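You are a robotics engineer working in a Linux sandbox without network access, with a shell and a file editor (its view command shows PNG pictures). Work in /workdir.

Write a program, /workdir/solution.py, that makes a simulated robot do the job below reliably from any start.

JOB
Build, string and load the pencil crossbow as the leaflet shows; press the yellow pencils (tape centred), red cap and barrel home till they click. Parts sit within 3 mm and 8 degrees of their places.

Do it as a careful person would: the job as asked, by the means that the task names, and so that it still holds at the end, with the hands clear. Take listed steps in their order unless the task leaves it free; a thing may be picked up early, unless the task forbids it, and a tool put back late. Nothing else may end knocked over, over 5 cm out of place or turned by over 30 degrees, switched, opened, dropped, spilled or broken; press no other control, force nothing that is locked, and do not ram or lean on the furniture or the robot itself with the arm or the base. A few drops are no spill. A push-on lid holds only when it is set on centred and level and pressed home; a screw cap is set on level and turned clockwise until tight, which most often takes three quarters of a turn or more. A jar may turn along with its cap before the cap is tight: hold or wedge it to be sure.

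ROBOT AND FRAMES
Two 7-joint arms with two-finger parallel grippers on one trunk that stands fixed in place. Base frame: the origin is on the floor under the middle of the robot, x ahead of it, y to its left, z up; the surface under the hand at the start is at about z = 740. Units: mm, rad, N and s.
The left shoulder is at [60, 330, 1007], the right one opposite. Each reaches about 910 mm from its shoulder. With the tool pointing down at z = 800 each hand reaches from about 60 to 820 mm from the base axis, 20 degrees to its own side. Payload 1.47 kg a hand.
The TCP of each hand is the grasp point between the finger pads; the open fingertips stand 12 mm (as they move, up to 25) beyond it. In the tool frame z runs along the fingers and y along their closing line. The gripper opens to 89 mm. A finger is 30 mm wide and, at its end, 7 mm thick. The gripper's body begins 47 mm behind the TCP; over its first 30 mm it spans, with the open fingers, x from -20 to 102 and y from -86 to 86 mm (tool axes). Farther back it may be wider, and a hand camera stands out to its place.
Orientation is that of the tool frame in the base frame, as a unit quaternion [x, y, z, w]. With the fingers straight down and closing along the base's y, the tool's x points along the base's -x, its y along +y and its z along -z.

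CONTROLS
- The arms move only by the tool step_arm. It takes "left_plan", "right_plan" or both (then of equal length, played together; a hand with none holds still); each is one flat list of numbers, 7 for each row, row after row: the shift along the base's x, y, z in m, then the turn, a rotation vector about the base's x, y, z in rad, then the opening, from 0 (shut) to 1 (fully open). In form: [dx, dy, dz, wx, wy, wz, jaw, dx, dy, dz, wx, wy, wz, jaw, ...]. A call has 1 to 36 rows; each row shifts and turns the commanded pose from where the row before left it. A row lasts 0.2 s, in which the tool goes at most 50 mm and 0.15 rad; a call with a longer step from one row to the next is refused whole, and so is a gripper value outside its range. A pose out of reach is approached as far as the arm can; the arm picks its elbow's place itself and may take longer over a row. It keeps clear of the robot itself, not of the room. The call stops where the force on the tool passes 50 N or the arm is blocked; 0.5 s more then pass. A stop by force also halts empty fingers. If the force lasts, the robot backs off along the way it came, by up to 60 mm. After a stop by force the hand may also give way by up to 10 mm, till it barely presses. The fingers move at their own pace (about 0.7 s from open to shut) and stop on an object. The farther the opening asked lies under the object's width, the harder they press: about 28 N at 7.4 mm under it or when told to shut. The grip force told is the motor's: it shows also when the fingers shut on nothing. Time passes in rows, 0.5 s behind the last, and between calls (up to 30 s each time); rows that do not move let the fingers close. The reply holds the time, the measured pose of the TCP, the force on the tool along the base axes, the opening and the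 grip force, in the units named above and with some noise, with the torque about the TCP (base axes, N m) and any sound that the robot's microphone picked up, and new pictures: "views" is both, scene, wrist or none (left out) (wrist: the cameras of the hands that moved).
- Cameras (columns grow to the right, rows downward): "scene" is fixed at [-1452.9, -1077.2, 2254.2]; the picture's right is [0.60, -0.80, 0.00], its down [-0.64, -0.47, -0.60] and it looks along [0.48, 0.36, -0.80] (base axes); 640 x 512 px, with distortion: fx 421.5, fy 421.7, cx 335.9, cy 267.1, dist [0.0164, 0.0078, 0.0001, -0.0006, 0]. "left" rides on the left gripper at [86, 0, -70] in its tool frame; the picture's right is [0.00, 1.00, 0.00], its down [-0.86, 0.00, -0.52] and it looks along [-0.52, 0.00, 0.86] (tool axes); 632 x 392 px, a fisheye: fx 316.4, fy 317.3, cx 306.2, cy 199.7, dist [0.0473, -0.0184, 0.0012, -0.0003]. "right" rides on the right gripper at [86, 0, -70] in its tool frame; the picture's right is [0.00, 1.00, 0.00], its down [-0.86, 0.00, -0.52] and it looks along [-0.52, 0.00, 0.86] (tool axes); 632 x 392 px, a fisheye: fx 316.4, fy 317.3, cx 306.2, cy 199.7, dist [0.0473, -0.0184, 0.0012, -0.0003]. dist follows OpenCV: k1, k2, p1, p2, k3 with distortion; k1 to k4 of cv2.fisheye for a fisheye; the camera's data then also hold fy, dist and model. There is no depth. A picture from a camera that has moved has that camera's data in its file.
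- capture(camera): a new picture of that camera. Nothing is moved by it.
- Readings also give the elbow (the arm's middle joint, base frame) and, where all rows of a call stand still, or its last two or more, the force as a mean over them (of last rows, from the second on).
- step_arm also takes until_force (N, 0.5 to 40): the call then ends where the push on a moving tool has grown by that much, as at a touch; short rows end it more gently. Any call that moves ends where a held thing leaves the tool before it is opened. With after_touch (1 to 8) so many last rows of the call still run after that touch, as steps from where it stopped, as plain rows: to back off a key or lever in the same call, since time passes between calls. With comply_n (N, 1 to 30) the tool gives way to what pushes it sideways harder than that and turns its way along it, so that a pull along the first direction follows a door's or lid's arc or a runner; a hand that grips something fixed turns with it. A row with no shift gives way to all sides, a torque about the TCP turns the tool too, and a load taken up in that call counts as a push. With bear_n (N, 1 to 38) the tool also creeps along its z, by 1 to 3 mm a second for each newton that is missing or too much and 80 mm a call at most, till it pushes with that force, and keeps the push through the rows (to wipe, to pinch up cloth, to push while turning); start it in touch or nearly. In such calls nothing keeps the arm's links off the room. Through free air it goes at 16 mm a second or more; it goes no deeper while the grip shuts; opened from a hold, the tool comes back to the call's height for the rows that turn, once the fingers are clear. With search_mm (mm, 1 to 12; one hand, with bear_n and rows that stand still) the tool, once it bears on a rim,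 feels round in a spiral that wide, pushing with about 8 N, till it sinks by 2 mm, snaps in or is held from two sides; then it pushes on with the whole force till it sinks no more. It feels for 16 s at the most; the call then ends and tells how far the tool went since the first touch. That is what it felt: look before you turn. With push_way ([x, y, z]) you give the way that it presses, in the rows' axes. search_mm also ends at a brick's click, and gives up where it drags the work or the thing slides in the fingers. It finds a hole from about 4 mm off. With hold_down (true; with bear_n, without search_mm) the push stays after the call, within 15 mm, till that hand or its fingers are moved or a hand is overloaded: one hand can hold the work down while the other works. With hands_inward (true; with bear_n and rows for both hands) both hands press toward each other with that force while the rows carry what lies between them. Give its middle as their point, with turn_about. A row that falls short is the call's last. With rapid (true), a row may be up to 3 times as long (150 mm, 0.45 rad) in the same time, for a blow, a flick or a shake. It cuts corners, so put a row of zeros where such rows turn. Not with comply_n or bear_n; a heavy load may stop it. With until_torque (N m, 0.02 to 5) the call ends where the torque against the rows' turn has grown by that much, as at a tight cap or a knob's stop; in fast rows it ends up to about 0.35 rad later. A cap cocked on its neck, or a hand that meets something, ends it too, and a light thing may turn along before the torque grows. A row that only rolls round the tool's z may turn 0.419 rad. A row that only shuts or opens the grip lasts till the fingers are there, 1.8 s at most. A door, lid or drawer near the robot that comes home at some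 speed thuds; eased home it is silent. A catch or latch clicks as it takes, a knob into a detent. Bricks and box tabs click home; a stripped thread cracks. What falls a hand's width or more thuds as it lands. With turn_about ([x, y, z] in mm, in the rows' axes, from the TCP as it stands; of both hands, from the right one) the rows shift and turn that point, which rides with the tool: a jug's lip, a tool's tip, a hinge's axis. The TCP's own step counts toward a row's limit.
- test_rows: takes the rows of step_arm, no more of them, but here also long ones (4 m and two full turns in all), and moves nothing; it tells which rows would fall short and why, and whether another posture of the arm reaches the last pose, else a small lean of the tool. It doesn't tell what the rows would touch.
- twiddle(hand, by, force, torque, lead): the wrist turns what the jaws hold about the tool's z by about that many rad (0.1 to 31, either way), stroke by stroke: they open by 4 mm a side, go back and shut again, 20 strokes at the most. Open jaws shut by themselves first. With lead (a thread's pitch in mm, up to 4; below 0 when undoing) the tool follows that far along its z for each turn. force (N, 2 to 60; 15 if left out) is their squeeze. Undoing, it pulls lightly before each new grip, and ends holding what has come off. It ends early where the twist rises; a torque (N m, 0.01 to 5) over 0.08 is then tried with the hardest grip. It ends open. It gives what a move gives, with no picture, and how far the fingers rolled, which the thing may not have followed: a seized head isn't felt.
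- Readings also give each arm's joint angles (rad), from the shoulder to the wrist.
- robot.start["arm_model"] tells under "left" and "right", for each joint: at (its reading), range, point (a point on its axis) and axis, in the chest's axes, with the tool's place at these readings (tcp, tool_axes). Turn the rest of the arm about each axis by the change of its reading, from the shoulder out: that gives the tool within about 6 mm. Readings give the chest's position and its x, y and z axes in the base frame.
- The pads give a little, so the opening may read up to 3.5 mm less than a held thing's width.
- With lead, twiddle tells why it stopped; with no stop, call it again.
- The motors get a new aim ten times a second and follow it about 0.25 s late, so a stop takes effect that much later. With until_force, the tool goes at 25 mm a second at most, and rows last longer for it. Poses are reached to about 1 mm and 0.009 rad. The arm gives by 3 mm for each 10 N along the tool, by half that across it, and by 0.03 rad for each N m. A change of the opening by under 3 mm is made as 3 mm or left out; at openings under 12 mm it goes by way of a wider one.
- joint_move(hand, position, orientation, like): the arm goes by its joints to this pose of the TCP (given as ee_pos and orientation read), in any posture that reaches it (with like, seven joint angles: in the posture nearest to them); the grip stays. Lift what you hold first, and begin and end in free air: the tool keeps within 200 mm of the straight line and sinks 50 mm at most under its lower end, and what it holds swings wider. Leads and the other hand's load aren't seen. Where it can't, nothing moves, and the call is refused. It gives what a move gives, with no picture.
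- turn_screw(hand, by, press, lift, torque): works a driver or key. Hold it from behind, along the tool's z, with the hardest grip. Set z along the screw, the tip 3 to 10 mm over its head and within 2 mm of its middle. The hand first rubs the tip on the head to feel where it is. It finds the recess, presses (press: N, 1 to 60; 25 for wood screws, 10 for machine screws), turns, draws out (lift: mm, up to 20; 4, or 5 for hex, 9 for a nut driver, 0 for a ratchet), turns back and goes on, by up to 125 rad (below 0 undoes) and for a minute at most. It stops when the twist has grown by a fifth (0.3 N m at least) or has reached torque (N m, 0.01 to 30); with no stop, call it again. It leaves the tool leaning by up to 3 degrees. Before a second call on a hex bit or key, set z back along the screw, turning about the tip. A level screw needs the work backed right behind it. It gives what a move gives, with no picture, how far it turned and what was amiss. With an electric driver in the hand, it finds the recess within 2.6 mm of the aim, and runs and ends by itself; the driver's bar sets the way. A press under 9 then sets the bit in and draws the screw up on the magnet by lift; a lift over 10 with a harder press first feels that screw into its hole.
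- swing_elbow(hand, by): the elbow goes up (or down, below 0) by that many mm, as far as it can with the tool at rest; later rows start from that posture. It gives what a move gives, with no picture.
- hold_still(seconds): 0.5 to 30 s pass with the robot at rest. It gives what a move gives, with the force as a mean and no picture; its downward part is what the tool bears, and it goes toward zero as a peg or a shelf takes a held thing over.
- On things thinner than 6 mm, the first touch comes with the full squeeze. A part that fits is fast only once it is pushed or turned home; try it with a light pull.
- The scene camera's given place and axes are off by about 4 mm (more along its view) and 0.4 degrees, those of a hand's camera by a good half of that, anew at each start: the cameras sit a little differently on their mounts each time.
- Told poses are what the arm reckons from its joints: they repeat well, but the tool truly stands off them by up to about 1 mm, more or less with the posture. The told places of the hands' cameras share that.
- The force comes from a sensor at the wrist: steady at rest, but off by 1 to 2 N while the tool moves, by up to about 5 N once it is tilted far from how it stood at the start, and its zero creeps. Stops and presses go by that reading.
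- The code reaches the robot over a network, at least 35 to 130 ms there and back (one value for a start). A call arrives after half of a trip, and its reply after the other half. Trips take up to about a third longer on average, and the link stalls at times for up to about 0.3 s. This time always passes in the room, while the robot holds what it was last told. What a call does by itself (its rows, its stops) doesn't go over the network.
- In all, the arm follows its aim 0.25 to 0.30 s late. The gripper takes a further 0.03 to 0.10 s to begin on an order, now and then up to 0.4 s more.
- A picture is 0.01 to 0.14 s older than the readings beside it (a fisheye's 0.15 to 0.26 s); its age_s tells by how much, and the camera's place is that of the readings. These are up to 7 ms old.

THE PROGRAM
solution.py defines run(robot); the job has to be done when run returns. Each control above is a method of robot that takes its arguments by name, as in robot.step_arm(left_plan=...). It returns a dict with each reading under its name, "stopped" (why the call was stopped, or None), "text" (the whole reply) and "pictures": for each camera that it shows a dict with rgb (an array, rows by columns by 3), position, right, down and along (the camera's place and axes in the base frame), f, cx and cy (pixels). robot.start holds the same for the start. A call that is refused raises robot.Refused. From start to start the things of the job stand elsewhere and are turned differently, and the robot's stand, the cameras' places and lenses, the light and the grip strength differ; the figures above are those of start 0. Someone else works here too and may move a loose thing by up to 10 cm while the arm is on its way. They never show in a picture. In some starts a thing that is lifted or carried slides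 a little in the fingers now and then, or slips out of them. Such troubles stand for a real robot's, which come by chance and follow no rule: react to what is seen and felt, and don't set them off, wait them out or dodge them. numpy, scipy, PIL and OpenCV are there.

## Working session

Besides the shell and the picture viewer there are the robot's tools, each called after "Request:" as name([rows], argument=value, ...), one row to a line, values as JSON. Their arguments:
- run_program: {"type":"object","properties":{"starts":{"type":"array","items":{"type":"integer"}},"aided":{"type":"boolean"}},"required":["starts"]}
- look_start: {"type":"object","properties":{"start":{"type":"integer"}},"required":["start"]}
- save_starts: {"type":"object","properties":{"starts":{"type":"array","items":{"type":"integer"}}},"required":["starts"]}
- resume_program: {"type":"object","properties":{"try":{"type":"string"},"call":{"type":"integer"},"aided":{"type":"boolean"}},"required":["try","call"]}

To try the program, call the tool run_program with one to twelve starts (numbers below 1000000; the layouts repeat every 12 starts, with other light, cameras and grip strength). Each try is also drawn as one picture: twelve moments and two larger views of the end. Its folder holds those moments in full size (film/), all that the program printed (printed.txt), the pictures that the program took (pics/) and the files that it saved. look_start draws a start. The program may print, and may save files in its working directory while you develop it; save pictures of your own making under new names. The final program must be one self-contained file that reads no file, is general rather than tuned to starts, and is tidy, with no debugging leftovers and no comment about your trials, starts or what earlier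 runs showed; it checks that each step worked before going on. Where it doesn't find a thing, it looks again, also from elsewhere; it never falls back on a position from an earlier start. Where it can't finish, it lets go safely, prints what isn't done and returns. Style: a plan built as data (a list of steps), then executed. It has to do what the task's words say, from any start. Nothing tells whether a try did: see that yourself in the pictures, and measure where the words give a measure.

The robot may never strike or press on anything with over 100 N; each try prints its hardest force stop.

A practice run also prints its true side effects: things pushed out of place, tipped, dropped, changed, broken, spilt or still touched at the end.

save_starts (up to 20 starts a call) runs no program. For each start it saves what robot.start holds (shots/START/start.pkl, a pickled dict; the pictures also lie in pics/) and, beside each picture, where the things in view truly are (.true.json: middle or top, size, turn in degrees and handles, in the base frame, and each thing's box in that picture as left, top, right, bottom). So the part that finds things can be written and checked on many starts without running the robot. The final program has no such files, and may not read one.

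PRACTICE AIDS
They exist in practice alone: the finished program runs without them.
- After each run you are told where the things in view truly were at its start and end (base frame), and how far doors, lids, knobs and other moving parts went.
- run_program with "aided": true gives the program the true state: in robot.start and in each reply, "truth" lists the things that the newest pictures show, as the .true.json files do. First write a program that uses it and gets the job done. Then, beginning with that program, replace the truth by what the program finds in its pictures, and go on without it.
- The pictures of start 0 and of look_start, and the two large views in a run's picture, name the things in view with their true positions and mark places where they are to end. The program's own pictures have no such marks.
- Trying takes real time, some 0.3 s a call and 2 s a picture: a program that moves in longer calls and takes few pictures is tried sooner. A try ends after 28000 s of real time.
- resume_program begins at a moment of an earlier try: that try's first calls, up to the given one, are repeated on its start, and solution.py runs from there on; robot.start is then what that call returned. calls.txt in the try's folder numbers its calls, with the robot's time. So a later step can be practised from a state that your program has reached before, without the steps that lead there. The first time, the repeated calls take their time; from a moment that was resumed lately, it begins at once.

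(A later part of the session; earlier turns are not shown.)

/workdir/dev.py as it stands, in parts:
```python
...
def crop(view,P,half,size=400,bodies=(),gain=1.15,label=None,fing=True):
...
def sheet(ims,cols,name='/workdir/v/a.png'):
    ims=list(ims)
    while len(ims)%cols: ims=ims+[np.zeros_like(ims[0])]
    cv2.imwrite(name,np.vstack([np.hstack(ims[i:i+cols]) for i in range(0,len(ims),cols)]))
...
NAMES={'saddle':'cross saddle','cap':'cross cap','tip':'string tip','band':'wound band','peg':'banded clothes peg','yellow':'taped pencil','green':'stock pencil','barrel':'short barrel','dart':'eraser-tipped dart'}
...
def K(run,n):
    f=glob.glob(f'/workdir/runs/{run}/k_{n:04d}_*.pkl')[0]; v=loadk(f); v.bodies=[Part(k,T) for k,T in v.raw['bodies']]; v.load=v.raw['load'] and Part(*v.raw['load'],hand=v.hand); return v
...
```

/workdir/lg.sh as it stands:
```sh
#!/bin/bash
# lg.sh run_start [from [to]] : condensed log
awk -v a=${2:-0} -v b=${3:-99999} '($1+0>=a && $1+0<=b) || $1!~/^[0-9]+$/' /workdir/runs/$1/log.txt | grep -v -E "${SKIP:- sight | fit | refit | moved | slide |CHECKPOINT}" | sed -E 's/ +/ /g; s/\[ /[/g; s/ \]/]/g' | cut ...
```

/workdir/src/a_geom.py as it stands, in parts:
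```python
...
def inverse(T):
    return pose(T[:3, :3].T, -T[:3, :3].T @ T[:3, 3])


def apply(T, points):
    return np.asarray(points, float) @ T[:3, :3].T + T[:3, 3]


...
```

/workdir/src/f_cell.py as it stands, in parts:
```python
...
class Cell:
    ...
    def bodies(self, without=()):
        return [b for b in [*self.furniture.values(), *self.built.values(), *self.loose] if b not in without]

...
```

```bash
cd /workdir; for s in 108 109 110 111 112 113 115 116 117 118; do grep CHECKPOINT runs/024_start$s/log.txt | tail -1; done; for s in 110 111 112 113 115 116 118; do echo "== $s"; awk '/STEP lay barrel 0/{p=1} /STEP lay barrel 2|STEP first_tip/{p=0} p' runs/024_start$s/log.txt | grep -v -E " sight | refit | moved " | tr -s ' ' | cut -c1-200 | head -24; done
```

```text
 316 CHECKPOINT 7 cpu 39 rss 273 18:34
 209 CHECKPOINT 3 cpu 35 rss 261 18:32
 775 CHECKPOINT 13 cpu 161 rss 290 18:53
 709 CHECKPOINT 13 cpu 134 rss 283 18:49
 745 CHECKPOINT 13 cpu 139 rss 285 18:51
1156 CHECKPOINT 20 cpu 193 rss 293 19:07
1863 CHECKPOINT 16 cpu 982 rss 291 20:06
1192 CHECKPOINT 20 cpu 248 rss 291 19:10
 456 CHECKPOINT 8 cpu 67 rss 287 18:38
 846 CHECKPOINT 13 cpu 178 rss 293 18:55
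== 110
 775 STEP lay barrel 0 1055.4
 786 fit barrel [557.09 243.09 755.22] tilt 1 [0.67 0.33 1.01]
 786 studied barrel [557.06 243.29 756.45] tilt 0.4 yaw 7.7 0.66 ERR [ 3.06 6.29 -8.55] true yaw 7.0 tilt 14
 786 choose barrel 1152 904 151 12 left cost 2.13 w 8 open 19 drop 6.0 tip [ 3. 0. -3.] lean 0>0 yaw -172>-94 seatcost 0.0
 790 last look [ 0.29 1.96 -0. 0. 0.01 -0.07] 0.5 0.66
 797 picked [-0.23 0.46 0.37 -0.15 0.01 -0.06] opening 8.1 width 8 force [-0.5 0. 0.1]
 802 in hand [ 0.21 -0.06 0.02 -0. 0. 0. ] 0.48 slid [11.08 -0.04 5. -0. -1.02 -0.01] 0.58 ERR [ 0.4 3.91 -9.02] true yaw 86.0 tilt 12
 808 lowered [ 0.66 -0.03 0.49 -0.32 -0.18 -0.34] touch
 817 verify barrel [-6.13 0.61 1.8 -0. -0.34 0.36] [0.22, 0.26] ERR [ 1.36 30.08 39.39] true yaw 86.0 tilt 67
 817 FAILURE the barrel is not in its place lay>verify
 817 STEP lay barrel 1 1106.6
 827 fit barrel [459.08 -72.9 824.09] tilt 23 [0.14 0.13 0.27]
 827 fit barrel [ 339.49 -153.54 807.64] tilt 0 [0.44 0.2 0.64]
 860 fit tip [ 451.78 -250.37 763.08] tilt 3 [0.68 0.48 1.89]
 860 fit tip [ 552.2 -258.06 757.45] tilt 135 [0.77 0.65 2.21]
 860 fit barrel [379.09 -35.38 743.92] tilt 0 [0.95 0.42 1.37]
 860 fit barrel [ 192.19 -393.61 825.84] tilt 0 [0.35 0.24 0.58]
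 860 fit barrel [375.03 6.84 762.05] tilt 3 [0.68 0.33 1.02]
 860 fit dart [426.56 221.64 769.45] tilt 0 [0.79 0.28 1.07]
 866 fit barrel [379.25 -34.67 744.37] tilt 0 [0.94 0.38 1.32]
 866 studied barrel [379.14 -34.43 745.2 ] tilt 0.5 yaw 86.1 0.94 ERR [-81.86 46.57 -32.8 ] true yaw 86.0 tilt 67
 866 choose barrel 1152 1216 1216 0 None
 866 choose barrel 1152 26216 1248 0 None
 866 FAILURE the barrel can't be gripped as it lies lay>fetch>restage
== 111
 709 STEP lay barrel 0 871.5
 720 fit barrel [552.76 341.53 764.89] tilt 0 [0.75 0.31 1.06]
 720 studied barrel [552.91 341.79 765.86] tilt 0.0 yaw 1.9 0.76 ERR [-3.09 -0.21 0.86] true yaw 2.0 tilt 14
 720 choose barrel 1152 646 113 48 left cost 1.86 w 8 open 19 drop 6.0 tip [ 0. 0. -3.] lean 0>0 yaw -178>104 seatcost 0.0
 724 last look [-0.02 0.56 -0. -0. 0. -0.06] 0.73 0.76
 731 picked [-0.49 -0.03 0.43 -0.24 0.3 0.02] opening 8.5 width 8 force [ 0.4 -0.3 -0.4]
 736 in hand [ 0.13 0. -0.04 -0. -0. 0.01] 0.54 slid [ 2.15 0.01 -0.33 -0. 0.91 0.01] 0.71 ERR [-1.04 2.95 -0.08] true yaw -76.0 tilt 28
 742 lowered [ 0.54 -0.16 0.01 0.31 -0.45 -0.05] touch
 751 verify barrel [ 1.71 -1.52 -0.12 -0. 0.46 -1.22] [0.4, 0.8] ERR [-0.67 -0.44 0.47] true yaw -77.0 tilt 18
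 751 FAILURE the barrel is not in its place lay>verify
 751 STEP lay barrel 1 928.6
 757 fit barrel [615.57 157.13 797.29] tilt 11 [0.44 0.21 0.65]
 787 fit tip [ 493.09 -144.46 763.28] tilt 0 [0.7 0.49 1.87]
 787 fit tip [ 541.83 -232.41 757.65] tilt 140 [0.69 0.6 2.04]
 787 fit barrel [ 186.94 -403.23 803.67] tilt 0 [0.27 0.23 0.5 ]
 787 fit barrel [448.5 71.92 768.92] tilt 1 [0.63 0.3 0.92]
 787 fit dart [427.67 338.37 769.4 ] tilt 0 [0.73 0.26 0.99]
 797 fit barrel [322.32 148.05 796.04] tilt 20 [0.54 0.24 0.78]
 828 fit tip [ 493.02 -144.58 763.22] tilt 1 [0.72 0.48 1.88]
 828 fit tip [ 541.86 -232.57 757.59] tilt 139 [0.7 0.61 2.06]
 828 fit barrel [ 184.36 -406.94 796.81] tilt 0 [0.25 0.22 0.48]
 828 fit barrel [427.41 185.62 750.28] tilt 5 [0.72 0.29 1.01]
 828 fit dart [427.91 338.31 769.07] tilt 0 [0.72 0.27 0.99]
 838 fit barrel [376.86 303.3 747.94] tilt 3 [0.57 0.34 0.91]
== 112
 745 STEP lay barrel 0 954.0
 756 fit barrel [496.8 317.17 765.03] tilt 0 [0.74 0.31 1.05]
 756 studied barrel [496.95 317.43 767.05] tilt 0.0 yaw 2.6 0.74 ERR [-4.05 -0.57 2.05] true yaw 3.0 tilt 14
 756 choose barrel 1152 888 117 45 left cost 1.91 w 8 open 19 drop 6.0 tip [ 0. 0. -3.] lean 0>0 yaw -177>84 seatcost 0.0
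 760 last look [ 1.01 0.22 0. 0. 0.01 -0.05] 0.7 0.74
 767 picked [-0.02 -0.71 0.32 -0.47 0.35 0.19] opening 7.9 width 8 force [1.3 0. 0.7]
 772 in hand [ 0.18 -0.07 -0.03 0. 0.01 -0.01] 0.51 slid [ 3.95 0.03 4.45 -0.01 18.71 -0.06] 0.6 ERR [0.6 2.83 1.21] true yaw -96.0 tilt 26
 778 lowered [ 0.17 -0.61 0.03 -0.01 0.16 -0.15] touch
 787 verify barrel [ 2.9 0.69 0.11 -0. 0.22 0.32] [0.69, 0.81] ERR [-0.38 0.21 0.69] true yaw -96.0 tilt 10
 787 FAILURE the barrel is not in its place lay>verify
 787 STEP lay barrel 1 1006.8
 793 fit barrel [330.88 -42.48 824.79] tilt 1 [0.45 0.22 0.67]
 823 fit tip [ 368.08 -259.87 761.78] tilt 85 [0.67 0.47 1.84]
 823 fit tip [ 433.26 -180.81 763.17] tilt 0 [0.8 0.47 1.96]
 823 fit barrel [ 188.36 -405.21 815.51] tilt 0 [0.24 0.2 0.44]
 823 fit barrel [ 355.79 -529.44 819.19] tilt 1 [0.33 0.21 0.53]
 823 fit dart [372.22 312.27 769.94] tilt 0 [0.75 0.28 1.03]
 830 fit barrel [ 221.54 -413.16 816.62] tilt 5 [0.54 0.28 0.82]
 863 fit tip [ 368.05 -259.71 761.85] tilt 85 [0.69 0.47 1.85]
 863 fit tip [ 433.32 -180.61 763.19] tilt 0 [0.81 0.46 1.97]
 863 fit barrel [ 187.36 -403.27 810.49] tilt 0 [0.24 0.21 0.46]
 863 fit barrel [340.92 78.88 778.24] tilt 1 [0.55 0.32 0.87]
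 863 fit dart [372.23 312.27 770. ] tilt 0 [0.74 0.27 1.02]
 873 fit barrel [333.67 74.83 782.59] tilt 2 [0.46 0.21 0.67]
== 113
 748 STEP lay barrel 0 956.3
 759 fit barrel [707.68 293.87 765.32] tilt 0 [0.9 0.44 1.34]
 759 studied barrel [707.73 293.87 766.18] tilt 0.3 yaw 11.4 0.89 ERR [0.73 0.87 1.18] true yaw 11.0 tilt 18
 759 choose barrel 1152 370 86 48 left cost 2.01 w 8 open 19 drop 6.0 tip [ 0. 0. -3.] lean 0>0 yaw -169>91 seatcost 0.0
 763 last look [-0.42 0.49 0. -0. -0.05 -0.08] 0.82 0.89
 766 picked [ 0.03 -0.15 -0.02 -0.03 -0.1 -0.08] opening 8.4 width 8 force [0.6 0.6 0.2]
 771 in hand [-0.54 -0.06 -0.03 -0. -0.05 -0. ] 0.65 slid [-0.55 -0.07 -0.11 -0. -0.23 0. ] 0.65 ERR [0.18 0.44 0.65] true yaw -89.0 tilt 20
 777 lowered [-0.05 -0.37 0.67 0.07 0.19 0. ] touch
 786 verify barrel [-0.92 0.03 -0.37 -0. 4.13 -0.38] [0.52, 0.47] ERR [ 1.03 1.39 -0.79] true yaw -89.0 tilt 19
 786 FAILURE the barrel is not in its place lay>verify
 786 STEP lay barrel 1 1009.9
 796 fit barrel [623.31 -28.06 815.87] tilt 7 [0.76 0.43 1.19]
 796 studied barrel [623.68 -28.31 815.89] tilt 7.6 yaw 91.3 0.75 ERR [-0.32 0.69 -0.11] true yaw -89.0 tilt 19
 796 choose barrel 1152 950 29 3 right cost 0.42 w 8 open 19 drop 0.0 tip [25. 0. -4.] lean 8>0 yaw 91>91 seatcost 0.0
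 801 last look [-0.62 -0.18 -0.08 -0. -0.02 -0.09] 0.61 0.75
 805 picked [ 0.08 0.04 -0.4 -0.06 -0.15 -0.53] opening 8.4 width 8 force [-0.3 0.5 0.6]
 810 in hand [-0.23 -0.05 0.01 -0. -0.01 0.01] 0.33 slid [ 0.89 -0.08 1.85 -0. 0.44 0.01] 0.39 ERR [ 0.28 1.01 -0.85] true yaw -89.0 tilt 18
 816 lowered [-0.24 0.07 4.78 0.15 0.47 0.37] touch
 825 verify barrel [-0.43 0.47 -0.19 -0. 0.01 0.37] [0.71, 0.71] ERR [0.11 1.17 0.39] true yaw -89.0 tilt 18
 825 CHECKPOINT 14 cpu 157 rss 292 18:52
 825 STEP press barrel 0 1050.8
 836 # 1068.9 {'heard': 'snap'}
 836 pressed 23 [ 1.12 -0.48 0.22 0.22 0.33 -0.07] [-0.4 0.5 2.1] 1
 844 verify barrel [-0.34 0.06 0.03 0. -0.31 1.02] [0.69, 0.69] ERR [-0.79 0.5 0.61] true yaw -88.0 tilt 15
== 115
1370 STEP lay barrel 0 2059.7
1377 fit barrel [500.32 386.57 764.85] tilt 0 [0.86 0.45 1.31]
1377 studied barrel [500.47 386.75 765.34] tilt 0.0 yaw 173.6 0.84 ERR [ 0.47 -0.25 0.34] true yaw -6.0 tilt 14
1377 choose barrel 1152 672 123 56 left cost 1.85 w 8 open 19 drop 6.0 tip [ 0. 0. -3.] lean 0>0 yaw 174>93 seatcost 0.0
1383 last look [-0.59 -0.39 0. -0. -0.02 -0.12] 0.83 0.84
1388 picked [ 0.84 -0.21 -0.09 0.01 0.21 0.4 ] opening 8.4 width 8 force [ 0. -0.2 0.8]
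1393 in hand [-0.27 -0.06 -0. 0. 0.01 0. ] 0.67 slid [ 1.42 -0.08 2.49 0. -0.81 -0.01] 0.62 ERR [0.83 0.28 0.24] true yaw -87.0 tilt 13
1399 lowered [-0.01 -0.62 0.14 -0.26 -0.23 0.33] None
1408 verify barrel [-0.32 0.46 -0.02 -0. 0.25 0.15] [0.79, 0.79] ERR [0.26 0.05 0.57] true yaw -87.0 tilt 18
1408 CHECKPOINT 14 cpu 618 rss 291 19:35
1408 STEP press barrel 0 2111.8
1419 # 2128.6 {'heard': 'snap'}
1419 pressed 23 [ 0.47 0.53 0.44 -0.02 0.45 -0.3 ] [-1.5 -0.1 3. ] 1
1427 verify barrel [-0.29 0.52 0.22 -0. -0.11 1.05] [0.73, 0.72] ERR [ 0.2 -0.2 0.82] true yaw -87.0 tilt 18
1427 CHECKPOINT 15 cpu 618 rss 291 19:36
== 116
 761 STEP lay barrel 0 1038.0
 772 fit barrel [459.98 252.66 759.58] tilt 9 [0.6 0.32 0.92]
 772 studied barrel [459.98 252.67 760.79] tilt 8.5 yaw 179.9 0.61 ERR [-0.02 2.67 -4.21] true yaw 5.0 tilt 14
 772 choose barrel 1152 1048 247 82 left cost 2.01 w 8 open 19 drop 6.0 tip [ 0. 0. -3.] lean 9>0 yaw 180>82 seatcost 0.0
 776 last look [-0.01 0.04 0. 0. 0.01 0.02] 0.45 0.61
 783 picked [ 0.15 0.6 -0.25 -0.41 0.1 -0.09] opening 7.9 width 8 force [ 0.3 -3.3 2.7]
 788 in hand [-0.34 0.06 0.02 0. 0. 0.02] 0.55 slid [-1.07 0.08 1.38 0. 5.43 0.01] 0.61 ERR [ 0.51 1.42 -6.01] true yaw -97.0 tilt 17
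 794 lowered [-0.25 0.56 -0.4 0.42 -0.21 0.18] touch
 803 verify barrel [ 1.36 -1.14 -0.12 -0. 0.06 -0.9 ] [0.71, 0.77] ERR [0.34 0.04 0.47] true yaw -99.0 tilt 18
 803 CHECKPOINT 14 cpu 201 rss 286 18:56
 803 STEP press barrel 0 1093.0
 814 # 1110.4 {'heard': 'snap'}
 814 pressed 23 [ 1.15 0.36 0.65 -0.25 -0.33 0.02] [-0.5 0.9 2.8] 1
 822 verify barrel [-0.03 -0.25 0.29 -0. -0.25 -0.35] [0.81, 0.81] ERR [ 0.13 -0.69 0.89] true yaw -98.0 tilt 16
 822 CHECKPOINT 15 cpu 201 rss 286 18:56
== 118
 846 STEP lay barrel 0 1092.4
 857 fit barrel [554.68 361.98 765.19] tilt 0 [0.82 0.43 1.26]
 857 studied barrel [554.75 362.15 766.42] tilt 0.0 yaw 12.2 0.82 ERR [-0.25 0.15 1.42] true yaw 12.0 tilt 14
 857 choose barrel 1152 721 117 63 left cost 1.90 w 8 open 19 drop 6.0 tip [ 0. 0. -3.] lean 0>0 yaw -168>92 seatcost 0.0
 861 last look [-0.36 0.16 0. 0. -0.06 0.03] 0.8 0.82
 868 picked [-0.77 -0.31 -0.02 0.02 -0.28 -0.04] opening 8.5 width 8 force [-0.4 -0.6 0. ]
 872 # 1136.0 {'stopped': 'stopped in row 8 (left hand): the held thing left the tool; the commanded pose is now the measured one', 'heard': 'thud'}
 872 FAILURE the barrel slipped out of the fingers lay>travel><genexpr>>glide><genexpr>>follow>check_load
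 872 STEP lay barrel 1 1136.0
 879 fit barrel [393.65 146.88 814.54] tilt 1 [0.48 0.22 0.7 ]
 910 fit tip [ 419.19 -147.84 763.12] tilt 0 [0.78 0.44 1.91]
 910 fit tip [471.33 -60.85 749.59] tilt 114 [0.58 0.47 1.01]
 910 fit barrel [526.24 272.69 747.84] tilt 0 [0.82 0.44 1.26]
 910 fit barrel [394.09 52.37 744.91] tilt 0 [0.82 0.4 1.23]
 910 fit barrel [376.76 90.92 780.52] tilt 4 [0.76 0.38 1.13]
 910 fit dart [428.21 334.54 770.4 ] tilt 0 [0.69 0.25 0.93]
 920 fit barrel [527.34 272.77 743.76] tilt 1 [0.68 0.42 1.1 ]
 920 studied barrel [527.36 272.79 744.53] tilt 0.5 yaw 2.9 0.75 ERR [-0.64 -0.21 0.53] true yaw 3.0 tilt 90
 920 choose barrel 1152 857 857 0 None
 920 choose barrel 1152 17444 860 0 None
 920 FAILURE the barrel can't be gripped as it lies lay>fetch>restage
```

```bash
cd /workdir && export OMP_NUM_THREADS=1 && cat >> dev.py <<'E'
def KS(run,a,b,tag='*'):
    ns=[int(f.split('/k_')[1][:4]) for f in sorted(glob.glob(f'/workdir/runs/{run}/k_*_{tag}.pkl'))]
    vs=[K(run,n) for n in ns if a<=n<=b]; m={}
    for v in vs: v.mount=m.setdefault(v.hand,v.mount)
    return vs
def TR(v,kind): return [t for t in v.raw['truth'] if NAMES[kind] in t['name']]
def TRUTH(p): return ''
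E
python - <<'E'
from dev import *
ims=[]
for s,a,b in ((110,775,790),(111,709,724),(112,745,760),(116,761,776)):
    vs=KS(f'024_start{s}',a,b); bar=[x for x in vs[-1].bodies if x.kind=='barrel'][0]; rack=vs[-1].bodies[1]
    for v in vs: ims.append(crop(v,TR(v,'barrel')[0]['centre'],60,400,[bar,rack],label=f'{s} {v.tag}'))
    print(s,len(vs),apply(inverse(rack.T),TR(v,'barrel')[0]['centre']))
sheet(ims,3)
E
for s in 110 111 112 116; do awk '/STEP lay barrel 0/{p=1} /choose/{p=0} p' runs/024_start$s/log.txt | tr -s ' '; done
```

```text
110 4 [81.18 70.15 24.99]
111 4 [80.72 69.99 25.  ]
 775 STEP lay barrel 0 1055.4
 786 refit rack 0.72 1409
 786 moved rack [ 0.17 -0.1 0. -0. 0. -0.05]
 786 sight barrel 0.45 [568.59 240.16 759. ]
 786 sight barrel 0.22 [541.59 225.16 780. ]
 786 fit barrel [557.09 243.09 755.22] tilt 1 [0.67 0.33 1.01]
 786 studied barrel [557.06 243.29 756.45] tilt 0.4 yaw 7.7 0.66 ERR [ 3.06 6.29 -8.55] true yaw 7.0 tilt 14
 709 STEP lay barrel 0 871.5
 720 refit rack 0.72 1509
 720 moved rack [ 0.27 0.06 0. -0. 0. -0.07]
 720 sight barrel 0.45 [542.94 341.55 759. ]
 720 fit barrel [552.76 341.53 764.89] tilt 0 [0.75 0.31 1.06]
 720 studied barrel [552.91 341.79 765.86] tilt 0.0 yaw 1.9 0.76 ERR [-3.09 -0.21 0.86] true yaw 2.0 tilt 14
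 745 STEP lay barrel 0 954.0
 756 refit rack 0.71 1494
 756 moved rack [ 0.19 0.1 0. -0. 0. -0.1 ]
 756 sight barrel 0.45 [487.32 317.04 759. ]
 756 sight barrel 0.26 [514.32 302.04 794. ]
 756 fit barrel [496.8 317.17 765.03] tilt 0 [0.74 0.31 1.05]
 756 studied barrel [496.95 317.43 767.05] tilt 0.0 yaw 2.6 0.74 ERR [-4.05 -0.57 2.05] true yaw 3.0 tilt 14
 761 STEP lay barrel 0 1038.0
 772 refit rack 0.73 1450
 772 moved rack [ 0.08 0.27 0. -0. -0. -0.09]
 772 sight barrel 0.43 [468.25 249.58 759. ]
 772 sight barrel 0.25 [441.25 258.58 794. ]
 772 fit barrel [459.98 252.66 759.58] tilt 9 [0.6 0.32 0.92]
 772 studied barrel [459.98 252.67 760.79] tilt 8.5 yaw 179.9 0.61 ERR [-0.02 2.67 -4.21] true yaw 5.0 tilt 14Traceback (most recent call last):
  File "<stdin>", line 5, in <module>
IndexError: list index out of range
```

View /workdir/v/a.png

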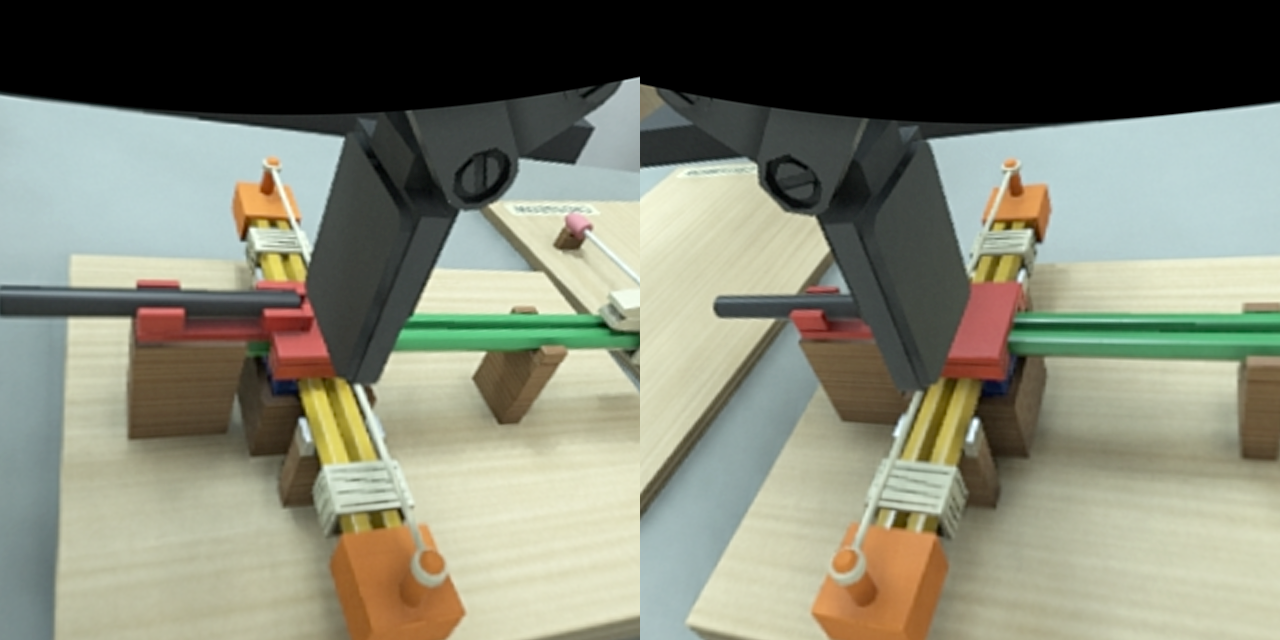

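```bash
cd /workdir && export OMP_NUM_THREADS=1 && python - <<'E'
from dev import *
ims=[]
for s,a,b in ((110,776,790),(111,710,724),(112,746,760),(116,762,776)):
    vs=KS(f'024_start{s}',a,b); bar=[x for x in vs[-1].bodies if x.kind=='barrel'][0]; rack=vs[-1].bodies[1]
    for v in vs: ims.append(crop(v,apply(rack.T,[80,70,25]),60,400,[bar],label=f'{s} {v.tag}'))
    print(s,len(vs))
sheet(ims,3)
E
```

```text
110 3
111 3
112 3
116 3
```

View /workdir/v/a.png

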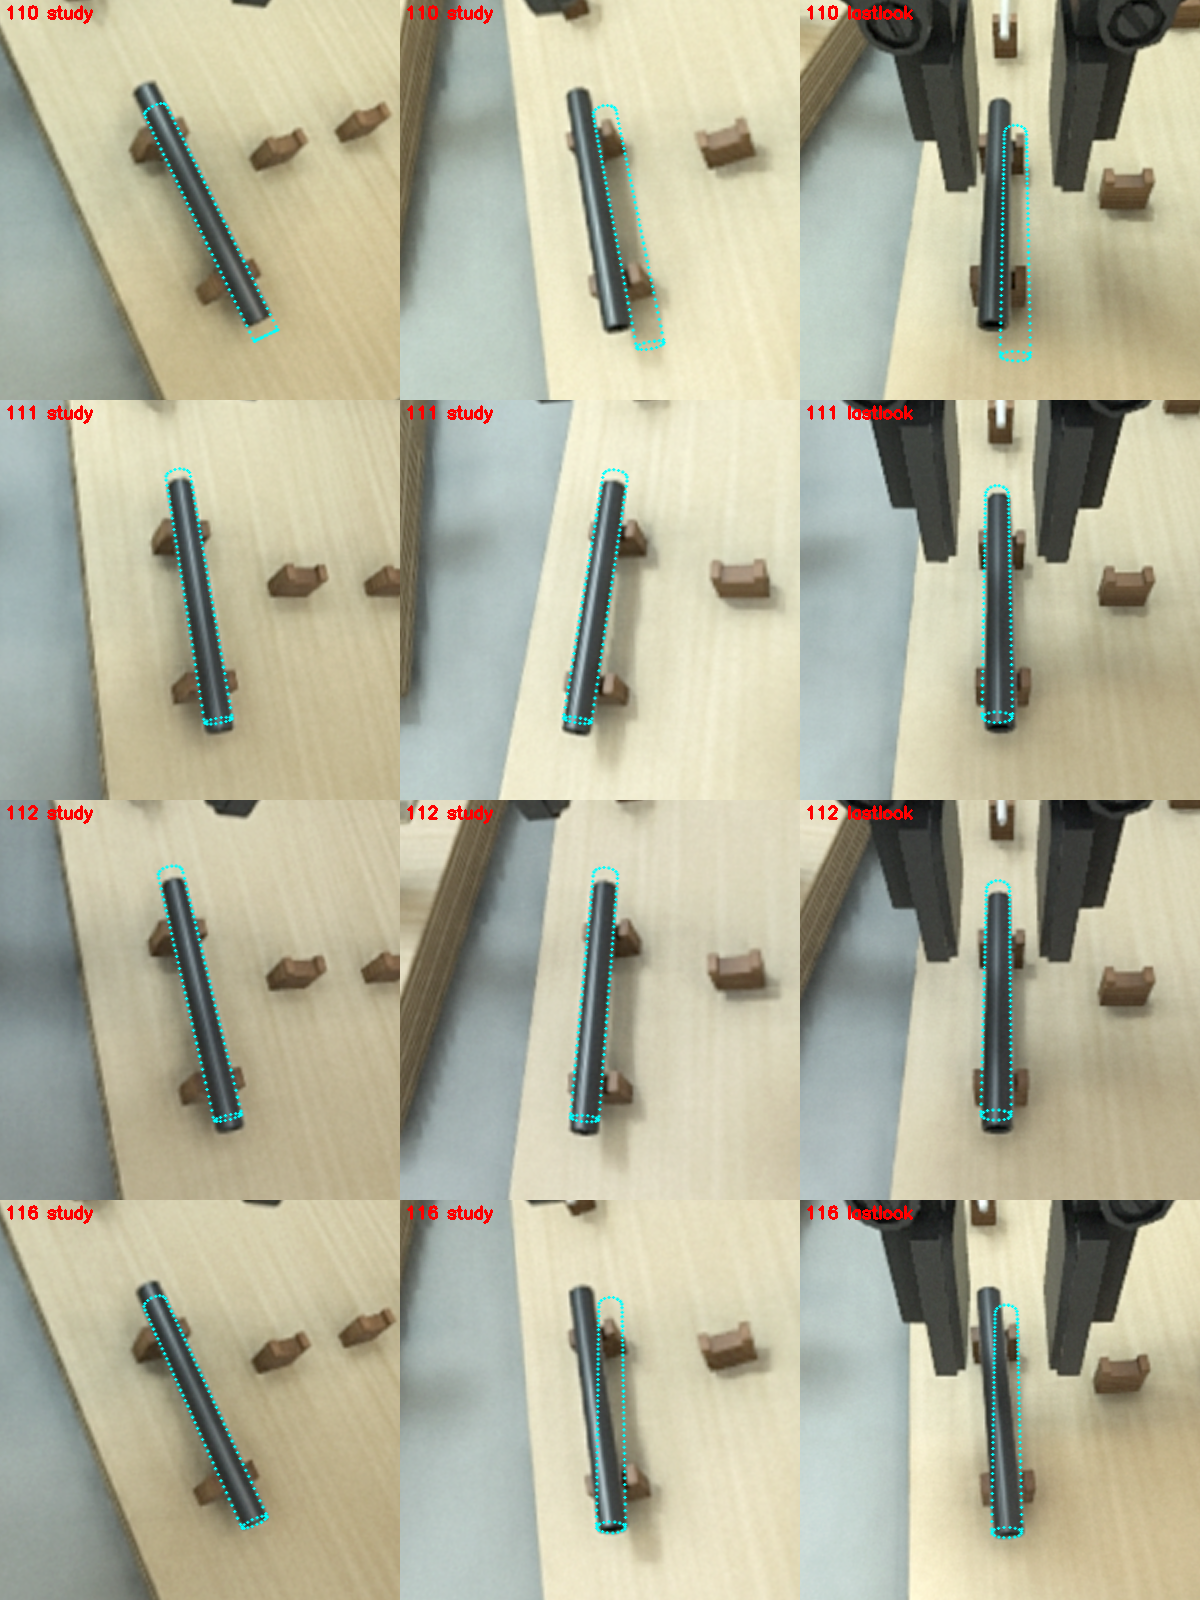

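```bash
cd /workdir && echo 109; SKIP="CHECKPOINT| sight " ./lg.sh 024_start109 120 330 | head -90
```

```text
109
 122 refit jig 0.8 1306
 122 moved jig [-0.33 0.09 0. -0. 0. 0.07]
 122 verify saddle [-0.35 0.34 -0.08 -0.06 0.37 -0.09] [0.72, 0.72] ERR [-0.58 0.2 -0.33] true yaw 89.0 tilt 0
 122 STEP lay first yellow pencil 0 152.5
 133 refit rack 0.7 1068
 133 moved rack [-0.16 0.63 0. -0. -0. 0.03]
 133 fit yellow [506.42 408.27 764.48] tilt 0 [0.73 0.59 1.31]
 133 studied yellow [507.27 408.17 766.21] tilt 0.1 yaw 15.6 0.73 ERR [1.27 0.17 1.21] true yaw -74.0 tilt 0
 133 choose yellow 2688 1496 2 1 left cost 0.16 w 8 open 19 drop 0.0 tip [72. 0. -5.] lean 0>0 yaw -164>179 seatcost 0.0
 137 last look [0.14 0.42 0. -0.01 0. 0.03] 0.6 0.73
 144 picked [0.11 0.63 0.48 0.01 -0. -0.16] opening 7.9 width 8 force [0.2 -0.1 -0.2]
 149 refit jig 0.59 465
 149 moved jig [0.09 -0.82 0. -0. 0. -0.21]
 149 in hand [-0.19 0.01 0.01 -0. -0.02 0.03] 0.4 slid [1.95 0.1 -12.52 -0. -4.45 0.] 0.4 ERR [0.84 0.24 1.77] true yaw -91.0 tilt 0
 155 lowered [0.34 0.75 1.21 0.11 0.1 0.04] touch
 164 refit jig 0.82 1626
 164 moved jig [-0.27 0.73 0. 0. 0. 0.19]
 164 verify first yellow pencil [-2.34 0.32 0.26 0. 0.09 -0.05] [0.71, 0.72] ERR [-0.43 0.26 -0.14] true yaw -91.0 tilt 0
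 164 FAILURE the first yellow pencil is not in its place lay>verify
 164 STEP lay first yellow pencil 1 199.9
 170 refit jig 0.8 1627
 170 moved jig [0.23 -0.06 0. 0. 0. 0.01]
 170 fit yellow [510.35 35.06 796.83] tilt 0 [0.71 0.59 1.3]
 170 studied yellow [510.34 35.07 797.91] tilt 0.1 yaw -1.1 0.7 ERR [-0.66 0.07 0.91] true yaw -91.0 tilt 0
 180 shoved [0.22 -0.26 -0.51 -0. 0.11 0.08] None [0.1 -0.2 -0.1]
 189 refit jig 0.82 1625
 189 moved jig [-0.12 0.06 0. 0. 0. 0.02]
 189 verify first yellow pencil [-1.13 0.36 0.26 0. 0.15 0.01] [0.7, 0.7] ERR [-1.22 0.17 -0.14] true yaw -91.0 tilt 0
 189 STEP press first yellow pencil 0 226.9
 200 pressed 12 [-0.18 -0.95 0.09 -0.08 -0.24 -0.24] [-0.2 0. 0.9] 0
 201 # 246.5 {'heard': 'snap'}
 201 pressed 19 [0.22 -0.75 0.09 -0.08 0.25 0.17] [-1.5 0.3 2.4] 1
 209 refit jig 0.79 1716
 209 moved jig [-0.02 0.33 0. -0. 0. -0.02]
 209 verify first yellow pencil [-0.07 0.23 0.15 0. 0.01 0.03] [0.77, 0.77] ERR [-0.84 0.02 -0.25] true yaw -91.0 tilt 0
 209 STEP lay second yellow pencil 0 252.9
 216 refit rack 0.68 1200
 216 moved rack [0.04 0.34 0. -0. -0. 0.]
 216 fit yellow [496. 446.99 764.39] tilt 0 [0.72 0.59 1.31]
 216 studied yellow [496.62 446.87 766.07] tilt 0.1 yaw 15.6 0.72 ERR [1.62 -0.13 1.07] true yaw -74.0 tilt 0
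 216 choose yellow 2688 1442 331 135 left cost 2.42 w 8 open 19 drop 8.0 tip [72. 0. -3.] lean 0>0 yaw -164>179 seatcost 0.0
 220 last look [-0.52 0.15 -0. -0.01 -0.02 0.01] 0.6 0.72
 227 picked [-0.24 0.28 0.1 0.05 -0.19 -0.28] opening 7.9 width 8 force [0.1 -0.1 -0.2]
 232 refit jig 0.57 526
 232 moved jig [0.17 -0.92 0. -0. 0. -0.13]
 232 in hand [-0.33 -0.02 0.01 -0. -0.03 0.04] 0.46 slid [7.92 0.04 -10.23 -0. 0.54 0.02] 0.47 ERR [0.85 0.07 1.6] true yaw -91.0 tilt 1
 238 lowered [-0.21 0.25 -0.81 -0.12 -0.03 -0.37] touch
 247 refit jig 0.81 1452
 247 moved jig [0.01 0.78 0. 0. 0. 0.16]
 247 verify second yellow pencil [-2.36 0.2 0.17 0. 0.05 -0.21] [0.66, 0.67] ERR [-0.13 0.25 -0.23] true yaw -91.0 tilt 0
 247 FAILURE the second yellow pencil is not in its place lay>verify
 247 STEP lay second yellow pencil 1 298.1
 253 refit jig 0.79 1432
 253 moved jig [-0.12 -0.07 0. 0. 0. -0.02]
 253 fit yellow [520.92 36.75 801.04] tilt 4 [0.52 0.46 0.98]
 253 studied yellow [521.76 36.71 802.04] tilt 3.8 yaw 177.1 0.53 ERR [7.76 1.71 5.04] true yaw -91.0 tilt 0
 253 choose yellow 2688 2814 820 91 right cost 2.27 w 8 open 19 drop 8.0 tip [-72. 0. -3.] lean 4>0 yaw -3>-1 seatcost 0.0
 261 last look [0.27 -1.33 0.02 0. 0.01 0.05] 0.27 0.53
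 268 picked [0.53 -0.41 -0.44 0.14 0.01 0.07] opening 0.0 width 8 force [-0.5 0.1 0.]
 270 FAILURE the fingers did not get hold of the yellow lay>fetch>pick
 270 STEP lay second yellow pencil 2 330.1
 281 refit jig 0.74 1619
 281 moved jig [-0.06 0.21 0. 0. 0. -0.01]
 281 fit yellow [510.82 43.42 796.62] tilt 0 [0.61 0.47 1.08]
 281 studied yellow [510.97 43.28 797.44] tilt 0.2 yaw 178.8 0.61 ERR [-0.03 0.28 0.44] true yaw -91.0 tilt 0
 281 FAILURE no hand can get there lay>shove>upright_hand
 281 STEP lay second yellow pencil 3 341.9
 312 refit jig 0.69 4042
 312 moved jig [0.3 0.27 0. -0. 0. 0.04]
 312 refit rack 0.66 4611
 312 moved rack [0.11 -1.02 0. 0. 0. -0.02]
 312 refit tray 0.69 1295
 312 moved tray [0.89 0.13 0. 0. 0. -0.06]
 312 fit cap [374.04 -366.31 748.43] tilt 0 [0.69 0.54 2.08]
 312 fit tip [590.69 -126.21 763.74] tilt 0 [0.69 0.37 1.55]
 312 fit tip [564.58 -116.19 764.66] tilt 4 [0.72 0.39 1.58]
 312 fit yellow [506.56 38.84 807.55] tilt 0 [0.73 0.44 1.17]
 312 fit green [513.82 368.01 770.26] tilt 0 [0.54 0.71 1.25]
 312 fit green [524.98 330.25 769.13] tilt 0 [0.61 0.71 1.32]
 312 fit barrel [593.81 306.96 769.74] tilt 1 [0.74 0.38 1.11]
 312 fit barrel [427.3 8.46 746.49] tilt 2 [0.72 0.36 1.08]
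 312 fit barrel [393.13 52.97 808.92] tilt 0 [0.52 0.35 0.87]
 312 fit dart [472.09 274.09 770.42] tilt 1 [0.77 0.28 1.05]
 312 fit peg [432.06 -175.31 762.97] tilt 0 [0.6 0.21 0.86]
 312 fit peg [351.28 665.29 767.51] tilt 43 [0.31 0.16 0.46]
 312 fit peg [353.16 693.29 761.63] tilt 113 [0.25 0.14 0.23]
 312 fit peg [435.02 697.12 750.97] tilt 177 [0.25 0.13 0.19]
 312 fit peg [367.75 632.07 806.96] tilt 108 [0.31 0.15 0.2]
 312 fit band [504.69 -187.89 756.52] tilt 180 [0.67 0.29 1.02]
 312 fit band [197.3 433.54 815.05] tilt 94 [0.61 0.2 0.55]
```

```bash
cd /workdir && echo 117; ./lg.sh 024_start117 195 275; ./lg.sh 024_start117 415 460; echo 118;  SKIP="CHECKPOINT| refit| moved" ./lg.sh 024_start118 235 380; echo 113; SKIP="CHECKPOINT| refit| moved" ./lg.sh 024_start113 275 305
```

```text
117
 197 verify saddle [-0.14 -0. -0.1 0.11 -0.13 0.03] [0.73, 0.73] ERR [0.83 -0.03 -0.35] true yaw 97.0 tilt 0
 197 STEP lay first yellow pencil 0 230.8
 205 studied yellow [464.41 466.02 765.82] tilt 0.1 yaw 8.1 0.7 ERR [1.41 0.02 0.82] true yaw -82.0 tilt 0
 205 choose yellow 2688 1552 2 1 left cost 0.20 w 8 open 19 drop 0.0 tip [72. 0. -5.] lean 0>0 yaw -172>-173 seatcost 0.0
 209 last look [-0.95 0.56 -0. -0.01 -0.13 0.09] 0.6 0.7
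 216 picked [-0.38 -0.11 -0.15 0.13 -0.11 0.29] opening 8.2 width 8 force [0.2 -0.7 -0.5]
 221 in hand [-0.15 0.06 0.01 -0. -0.02 0.03] 0.5 slid [-10.64 0.03 11.03 -0. 5.19 0.01] 0.39 ERR [1.29 -0.1 1.06] true yaw -83.0 tilt 0
 227 lowered [-0.04 0.4 1.05 0.12 0.21 0.13] touch
 236 verify first yellow pencil [-2.17 0.65 0.15 0. 0.13 0.12] [0.7, 0.71] ERR [-0.56 -0.41 -0.25] true yaw -83.0 tilt 0
 236 FAILURE the first yellow pencil is not in its place lay>verify
 236 STEP lay first yellow pencil 1 272.8
 242 studied yellow [432.26 110.95 797.89] tilt 0.1 yaw 7.4 0.7 ERR [-0.74 -0.05 0.89] true yaw -83.0 tilt 0
 252 shoved [-0.06 0.09 -0.15 0. -0.12 -0.17] None [0.1 0. -0.7]
 261 verify first yellow pencil [-2.07 0.67 0.19 0. 0.17 0.13] [0.71, 0.71] ERR [-0.51 -0.33 -0.2] true yaw -83.0 tilt 0
 261 STEP press first yellow pencil 0 299.1
 272 # 314.7 {'heard': 'snap'}
 272 pressed 12 [-0.38 0.92 -0.15 -0.02 0.32 -0.04] [-0.1 0.5 0.4] 1
 423 studied cap [573.74 -293.89 750.25] tilt 13.6 yaw -56.0 0.76 ERR [-0.26 -0.89 0.25] true yaw -56.0 tilt 14
 423 choose cap 4148 1145 55 11 right cost 1.71 w 34.2 open 45.2 drop 0.0 tip [0.33 0. 2.12] lean 9>7 yaw 123>97 seatcost 0.0
 429 last look [0.1 0.73 -0.08 -0.04 -0.09 0.05] 0.72 0.76
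 436 picked [0.37 0.05 0.03 -0.08 0.1 -0.01] opening 34.3 width 34.2 force [-0.2 -0.2 0.2]
 441 in hand [0.07 0.05 -0.08 0.02 -0.02 0.01] 0.67 slid [-0.08 0.05 -0.31 0.02 0.18 0.02] 0.67 ERR [0.37 0.86 0.39] true yaw -83.0 tilt 1
 447 lowered [-0.5 -0.32 0.56 0.03 -0.01 -0.05] touch
 456 verify cap [-0.59 -0.09 1.15 0.34 -0.03 -0.1] [0.79, 0.79] ERR [0.06 1.41 0.36] true yaw -83.0 tilt 0
 456 STEP press cap 0 530.1
 456 FAILURE no hand can get there press>upright_hand
 456 STEP press cap 1 530.1
 456 FAILURE no hand can get there press>upright_hand
 456 STEP press cap 2 530.1
 456 FAILURE no hand can get there press>upright_hand
 456 STEP press cap 3 530.1
118
 241 verify second yellow pencil [0.12 0.07 -0.04 0. 0.1 0.22] [0.71, 0.71] ERR [0.03 0.79 -0.44] true yaw -88.0 tilt 60
 241 STEP lay first green pencil 0 287.3
 248 sight green 0.22 [467.4 384.55 759.]
 248 fit green [476.31 390.17 757.35] tilt 8 [0.49 0.5 0.99]
 248 studied green [477.44 390.41 759.18] tilt 8.2 yaw 16.1 0.49 ERR [-9.56 1.41 -5.82] true yaw 12.0 tilt 0
 248 choose green 1920 1123 2 1 left cost 0.41 w 8 open 19 drop 0.0 tip [15.65 0. -4.96] lean 1>7 yaw -164>92 seatcost 0.0
 252 last look [-0.03 -2.99 -0. 0. 0. 0.02] 0.21 0.49
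 252 FAILURE the green is not where it was lay>fetch>pick>last_look
 252 STEP lay first green pencil 1 297.4
 259 sight green 0.21 [459.44 381.41 759.]
 259 fit green [460.55 384.97 759.67] tilt 7 [0.44 0.45 0.9]
 259 sight green 0.85 [484.44 388.41 759.]
 259 sight green 0.48 [511.44 379.41 801.]
 259 fit green [487.58 389.02 764.17] tilt 0 [0.86 0.76 1.62]
 259 studied green [487.88 389.19 765.42] tilt 0.2 yaw 12.2 0.86 ERR [0.88 0.19 0.42] true yaw 12.0 tilt 0
 259 choose green 1920 1168 1 1 left cost 0.17 w 8 open 19 drop 0.0 tip [15. 0. -5.] lean 0>0 yaw -168>92 seatcost 0.0
 263 last look [-0.12 0.41 -0. -0. 0.03 0.06] 0.66 0.86
 266 picked [-0.15 0.11 0.04 0.13 0.06 0.07] opening 7.9 width 8 force [-0.2 -0.2 0.2]
 271 in hand [-0.06 0.09 -0. -0. 0. 0.07] 0.54 slid [-2.26 0.08 -0.06 -0. 0.08 0.08] 0.61 ERR [-0.5 -0.49 0.22] true yaw -88.0 tilt 0
 277 lowered [0.07 0.32 0.82 0. 0.16 -0.04] touch
 286 verify first green pencil [-1.05 -0.1 0.24 0. 0.04 -0.15] [0.86, 0.86] ERR [0.02 0.31 0.04] true yaw -88.0 tilt 0
 286 STEP lay second green pencil 0 333.8
 293 sight green 0.21 [458.53 423.17 759.]
 293 fit green [464.36 427.27 759.73] tilt 6 [0.49 0.48 0.97]
 293 studied green [465.86 427.64 761.54] tilt 6.0 yaw 14.8 0.49 ERR [-13.14 -0.36 -3.46] true yaw 12.0 tilt 0
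 293 choose green 1920 1090 263 108 left cost 2.47 w 8 open 19 drop 8.0 tip [15. 0. -3.] lean 6>0 yaw -165>92 seatcost 0.0
 297 last look [-0.19 -0.95 -0.02 0. 0. 0.03] 0.16 0.49
 297 FAILURE the green is not where it was lay>fetch>pick>last_look
 297 STEP lay second green pencil 1 345.5
 304 sight green 0.22 [447.86 421.64 759.]
 304 fit green [451.48 424.32 760.19] tilt 7 [0.45 0.44 0.89]
 304 studied green [451.37 424.5 760.23] tilt 7.2 yaw 15.2 0.45 ERR [-27.63 -3.5 -4.77] true yaw 12.0 tilt 0
 304 choose green 1920 1094 268 78 left cost 2.49 w 8 open 19 drop 8.0 tip [15. 0. -3.] lean 7>0 yaw -165>92 seatcost 0.0
 308 last look [0.11 -1.87 0.01 0. 0.01 -0.01] 0.18 0.45
 308 FAILURE the green is not where it was lay>fetch>pick>last_look
 308 STEP lay second green pencil 2 356.4
 315 sight green 0.22 [433.37 418.5 759.]
 315 fit green [438.67 420.98 760.54] tilt 7 [0.44 0.44 0.88]
 315 sight green 0.74 [479.37 428.5 759.]
 315 sight green 0.4 [449.37 407.5 801.]
 315 sight green 0.39 [515.37 416.5 808.]
 315 fit green [478.68 428.21 763.96] tilt 0 [0.88 0.73 1.61]
 315 studied green [479.29 428.35 765.4] tilt 0.1 yaw 12.2 0.88 ERR [0.29 0.35 0.4] true yaw 12.0 tilt 0
 315 choose green 1920 1116 265 112 left cost 2.41 w 8 open 19 drop 8.0 tip [15. 0. -3.] lean 0>0 yaw -168>92 seatcost 0.0
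 319 last look [0.08 0.4 0. -0. 0.04 0.12] 0.65 0.88
 326 picked [0.82 -0.15 -1.17 0.23 0.15 0.15] opening 7.6 width 8 force [-0.1 0. 1.2]
 331 in hand [0.16 0.02 -0.02 0. 0. 0.03] 0.24 slid [-2.86 -0.05 7.39 0. 11.09 0.] 0.33 ERR [-0.42 -0.74 0.53] true yaw -88.0 tilt 19
 331 FAILURE the green does not sit in the fingers as it should lay>sight_load
 331 STEP lay second green pencil 3 384.3
 339 lowered [-0.39 0.57 0.77 -0.16 0. 0.] touch
 373 sight cap 0.94 [320. -254. 757.]
 373 fit cap [308.71 -261.16 752.82] tilt 8 [0.58 0.47 1.39]
 373 sight tip 0.91 [569. -164. 757.]
 373 fit tip [572.93 -159.64 763.62] tilt 0 [0.76 0.44 1.82]
 373 sight tip 0.85 [593. -68. 757.]
 373 fit tip [587.94 -69.9 763.78] tilt 0 [0.66 0.39 1.65]
 373 sight green 0.93 [359. -161. 745.]
 373 fit green [356.63 -162.05 752.06] tilt 0 [0.8 0.77 1.57]
 373 sight barrel 0.89 [557. 364. 765.]
 373 sight barrel 0.61 [395. 55. 745.]
 373 sight barrel 0.5 [368. 73. 797.]
 373 sight barrel 0.44 [392. 94. 745.]
 373 fit barrel [552.85 360.57 769.51] tilt 0 [0.8 0.4 1.2]
 373 fit barrel [394.11 52.19 745.01] tilt 0 [0.74 0.4 1.14]
 373 fit barrel [372.19 70.47 791.23] tilt 2 [0.76 0.36 1.12]
 373 sight dart 2.23 [431. 334. 773.]
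 373 sight dart 1.34 [758. -497. 745.]
 373 fit dart [427.78 334.31 770.48] tilt 0 [0.67 0.24 0.92]
 373 sight peg 0.84 [635. -230. 745.]
 373 sight peg 0.75 [437. 691. 797.]
 373 sight peg 0.74 [395. 691. 797.]
 373 sight peg 0.72 [362. 691. 797.]
 373 sight peg 0.7 [947. -518. 809.]
 373 sight peg 0.66 [470. 691. 797.]
 373 sight peg 0.62 [227. 136. 785.]
 373 sight peg 0.62 [326. 691. 797.]
 373 sight peg 0.6 [242. 100. 773.]
 373 sight peg 0.6 [242. -50. 745.]
 373 sight peg 0.57 [632. -200. 757.]
 373 sight peg 0.57 [200. 163. 745.]
 373 sight peg 0.56 [650. 685. 785.]
 373 fit peg [634.45 -229.13 754.63] tilt 0 [0.64 0.24 0.94]
 373 fit peg [439.33 693.74 785.47] tilt 119 [0.27 0.17 0.18]
 373 fit peg [379.82 694.39 788.22] tilt 119 [0.28 0.18 0.2]
 373 fit peg [360.19 707.62 772.57] tilt 42 [0.21 0.16 0.27]
 373 fit peg [932.72 -496.57 812.25] tilt 111 [0.28 0.15 0.16]
 373 sight band 0.78 [437. -128. 745.]
 373 sight band 0.58 [947. -539. 809.]
 373 sight band 0.58 [440. 688. 797.]
 373 sight band 0.54 [368. -332. 773.]
 373 sight band 0.48 [230. 301. 785.]
 373 fit band [433.34 -129.25 755.73] tilt 180 [0.66 0.26 0.98]
 373 sight band 0.7 [377. -335. 745.]
 373 sight band 0.58 [947. -539. 809.]
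 373 sight band 0.58 [440. 688. 797.]
 373 sight band 0.48 [230. 301. 785.]
 373 fit band [377.8 -339.38 747.01] tilt 180 [0.71 0.25 1.02]
 380 sight green 0.94 [357.63 -161.05 752.]
 380 sight green 0.39 [381.63 -146.05 794.]
 380 sight green 0.39 [363.63 -110.05 801.]
 380 sight green 0.33 [375.63 -188.05 780.]
 380 fit green [356.2 -161.8 752.54] tilt 0 [0.7 0.72 1.42]
 380 sight cap 0.82 [312.04 -261.34 752.]
 380 fit cap [308.34 -260.38 753.25] tilt 24 [0.71 0.52 2.05]
 380 studied green [356.34 -161.9 752.88] tilt 0.5 yaw 92.1 0.7 ERR [-0.66 -0.9 -0.12] true yaw -88.0 tilt 0
 380 choose green 1920 1731 867 4 left cost 3.46 w 8 open 19 drop 7.0 tip [-72. 0. -2.3] lean 1>0 yaw 92>92 seatcost 0.0
113
 280 verify first green pencil [-0.34 0.13 0.16 0. 0.05 -0.38] [0.9, 0.89] ERR [1.06 1.2 -0.04] true yaw -89.0 tilt 0
 280 STEP lay second green pencil 0 320.2
 287 sight green 0.2 [633.96 363.95 766.]
 287 fit green [638.51 363.25 761.47] tilt 18 [0.54 0.49 1.03]
 287 studied green [637.41 362.65 764.12] tilt 17.5 yaw 19.4 0.53 ERR [4.41 2.65 -0.88] true yaw 10.0 tilt 0
 287 choose green 1920 804 277 166 left cost 2.96 w 8 open 19 drop 8.0 tip [15. 0. -3.] lean 17>0 yaw -161>91 seatcost 0.0
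 291 last look [0.48 2.72 0.17 0. -0.01 -0.01] 0.23 0.53
 291 FAILURE the green is not where it was lay>fetch>pick>last_look
 291 STEP lay second green pencil 1 332.9
 298 sight green 0.22 [619.41 356.65 759.]
 298 fit green [628.86 357.43 759.33] tilt 9 [0.56 0.43 0.98]
 298 studied green [628.82 357.39 760.93] tilt 9.4 yaw 15.3 0.54 ERR [-4.18 -2.61 -4.07] true yaw 10.0 tilt 0
 298 choose green 1920 956 281 121 left cost 2.58 w 8 open 19 drop 8.0 tip [15. 0. -3.] lean 9>0 yaw -165>91 seatcost 0.0
 302 last look [0.41 2.19 -0.07 -0. 0. -0.08] 0.31 0.54
```

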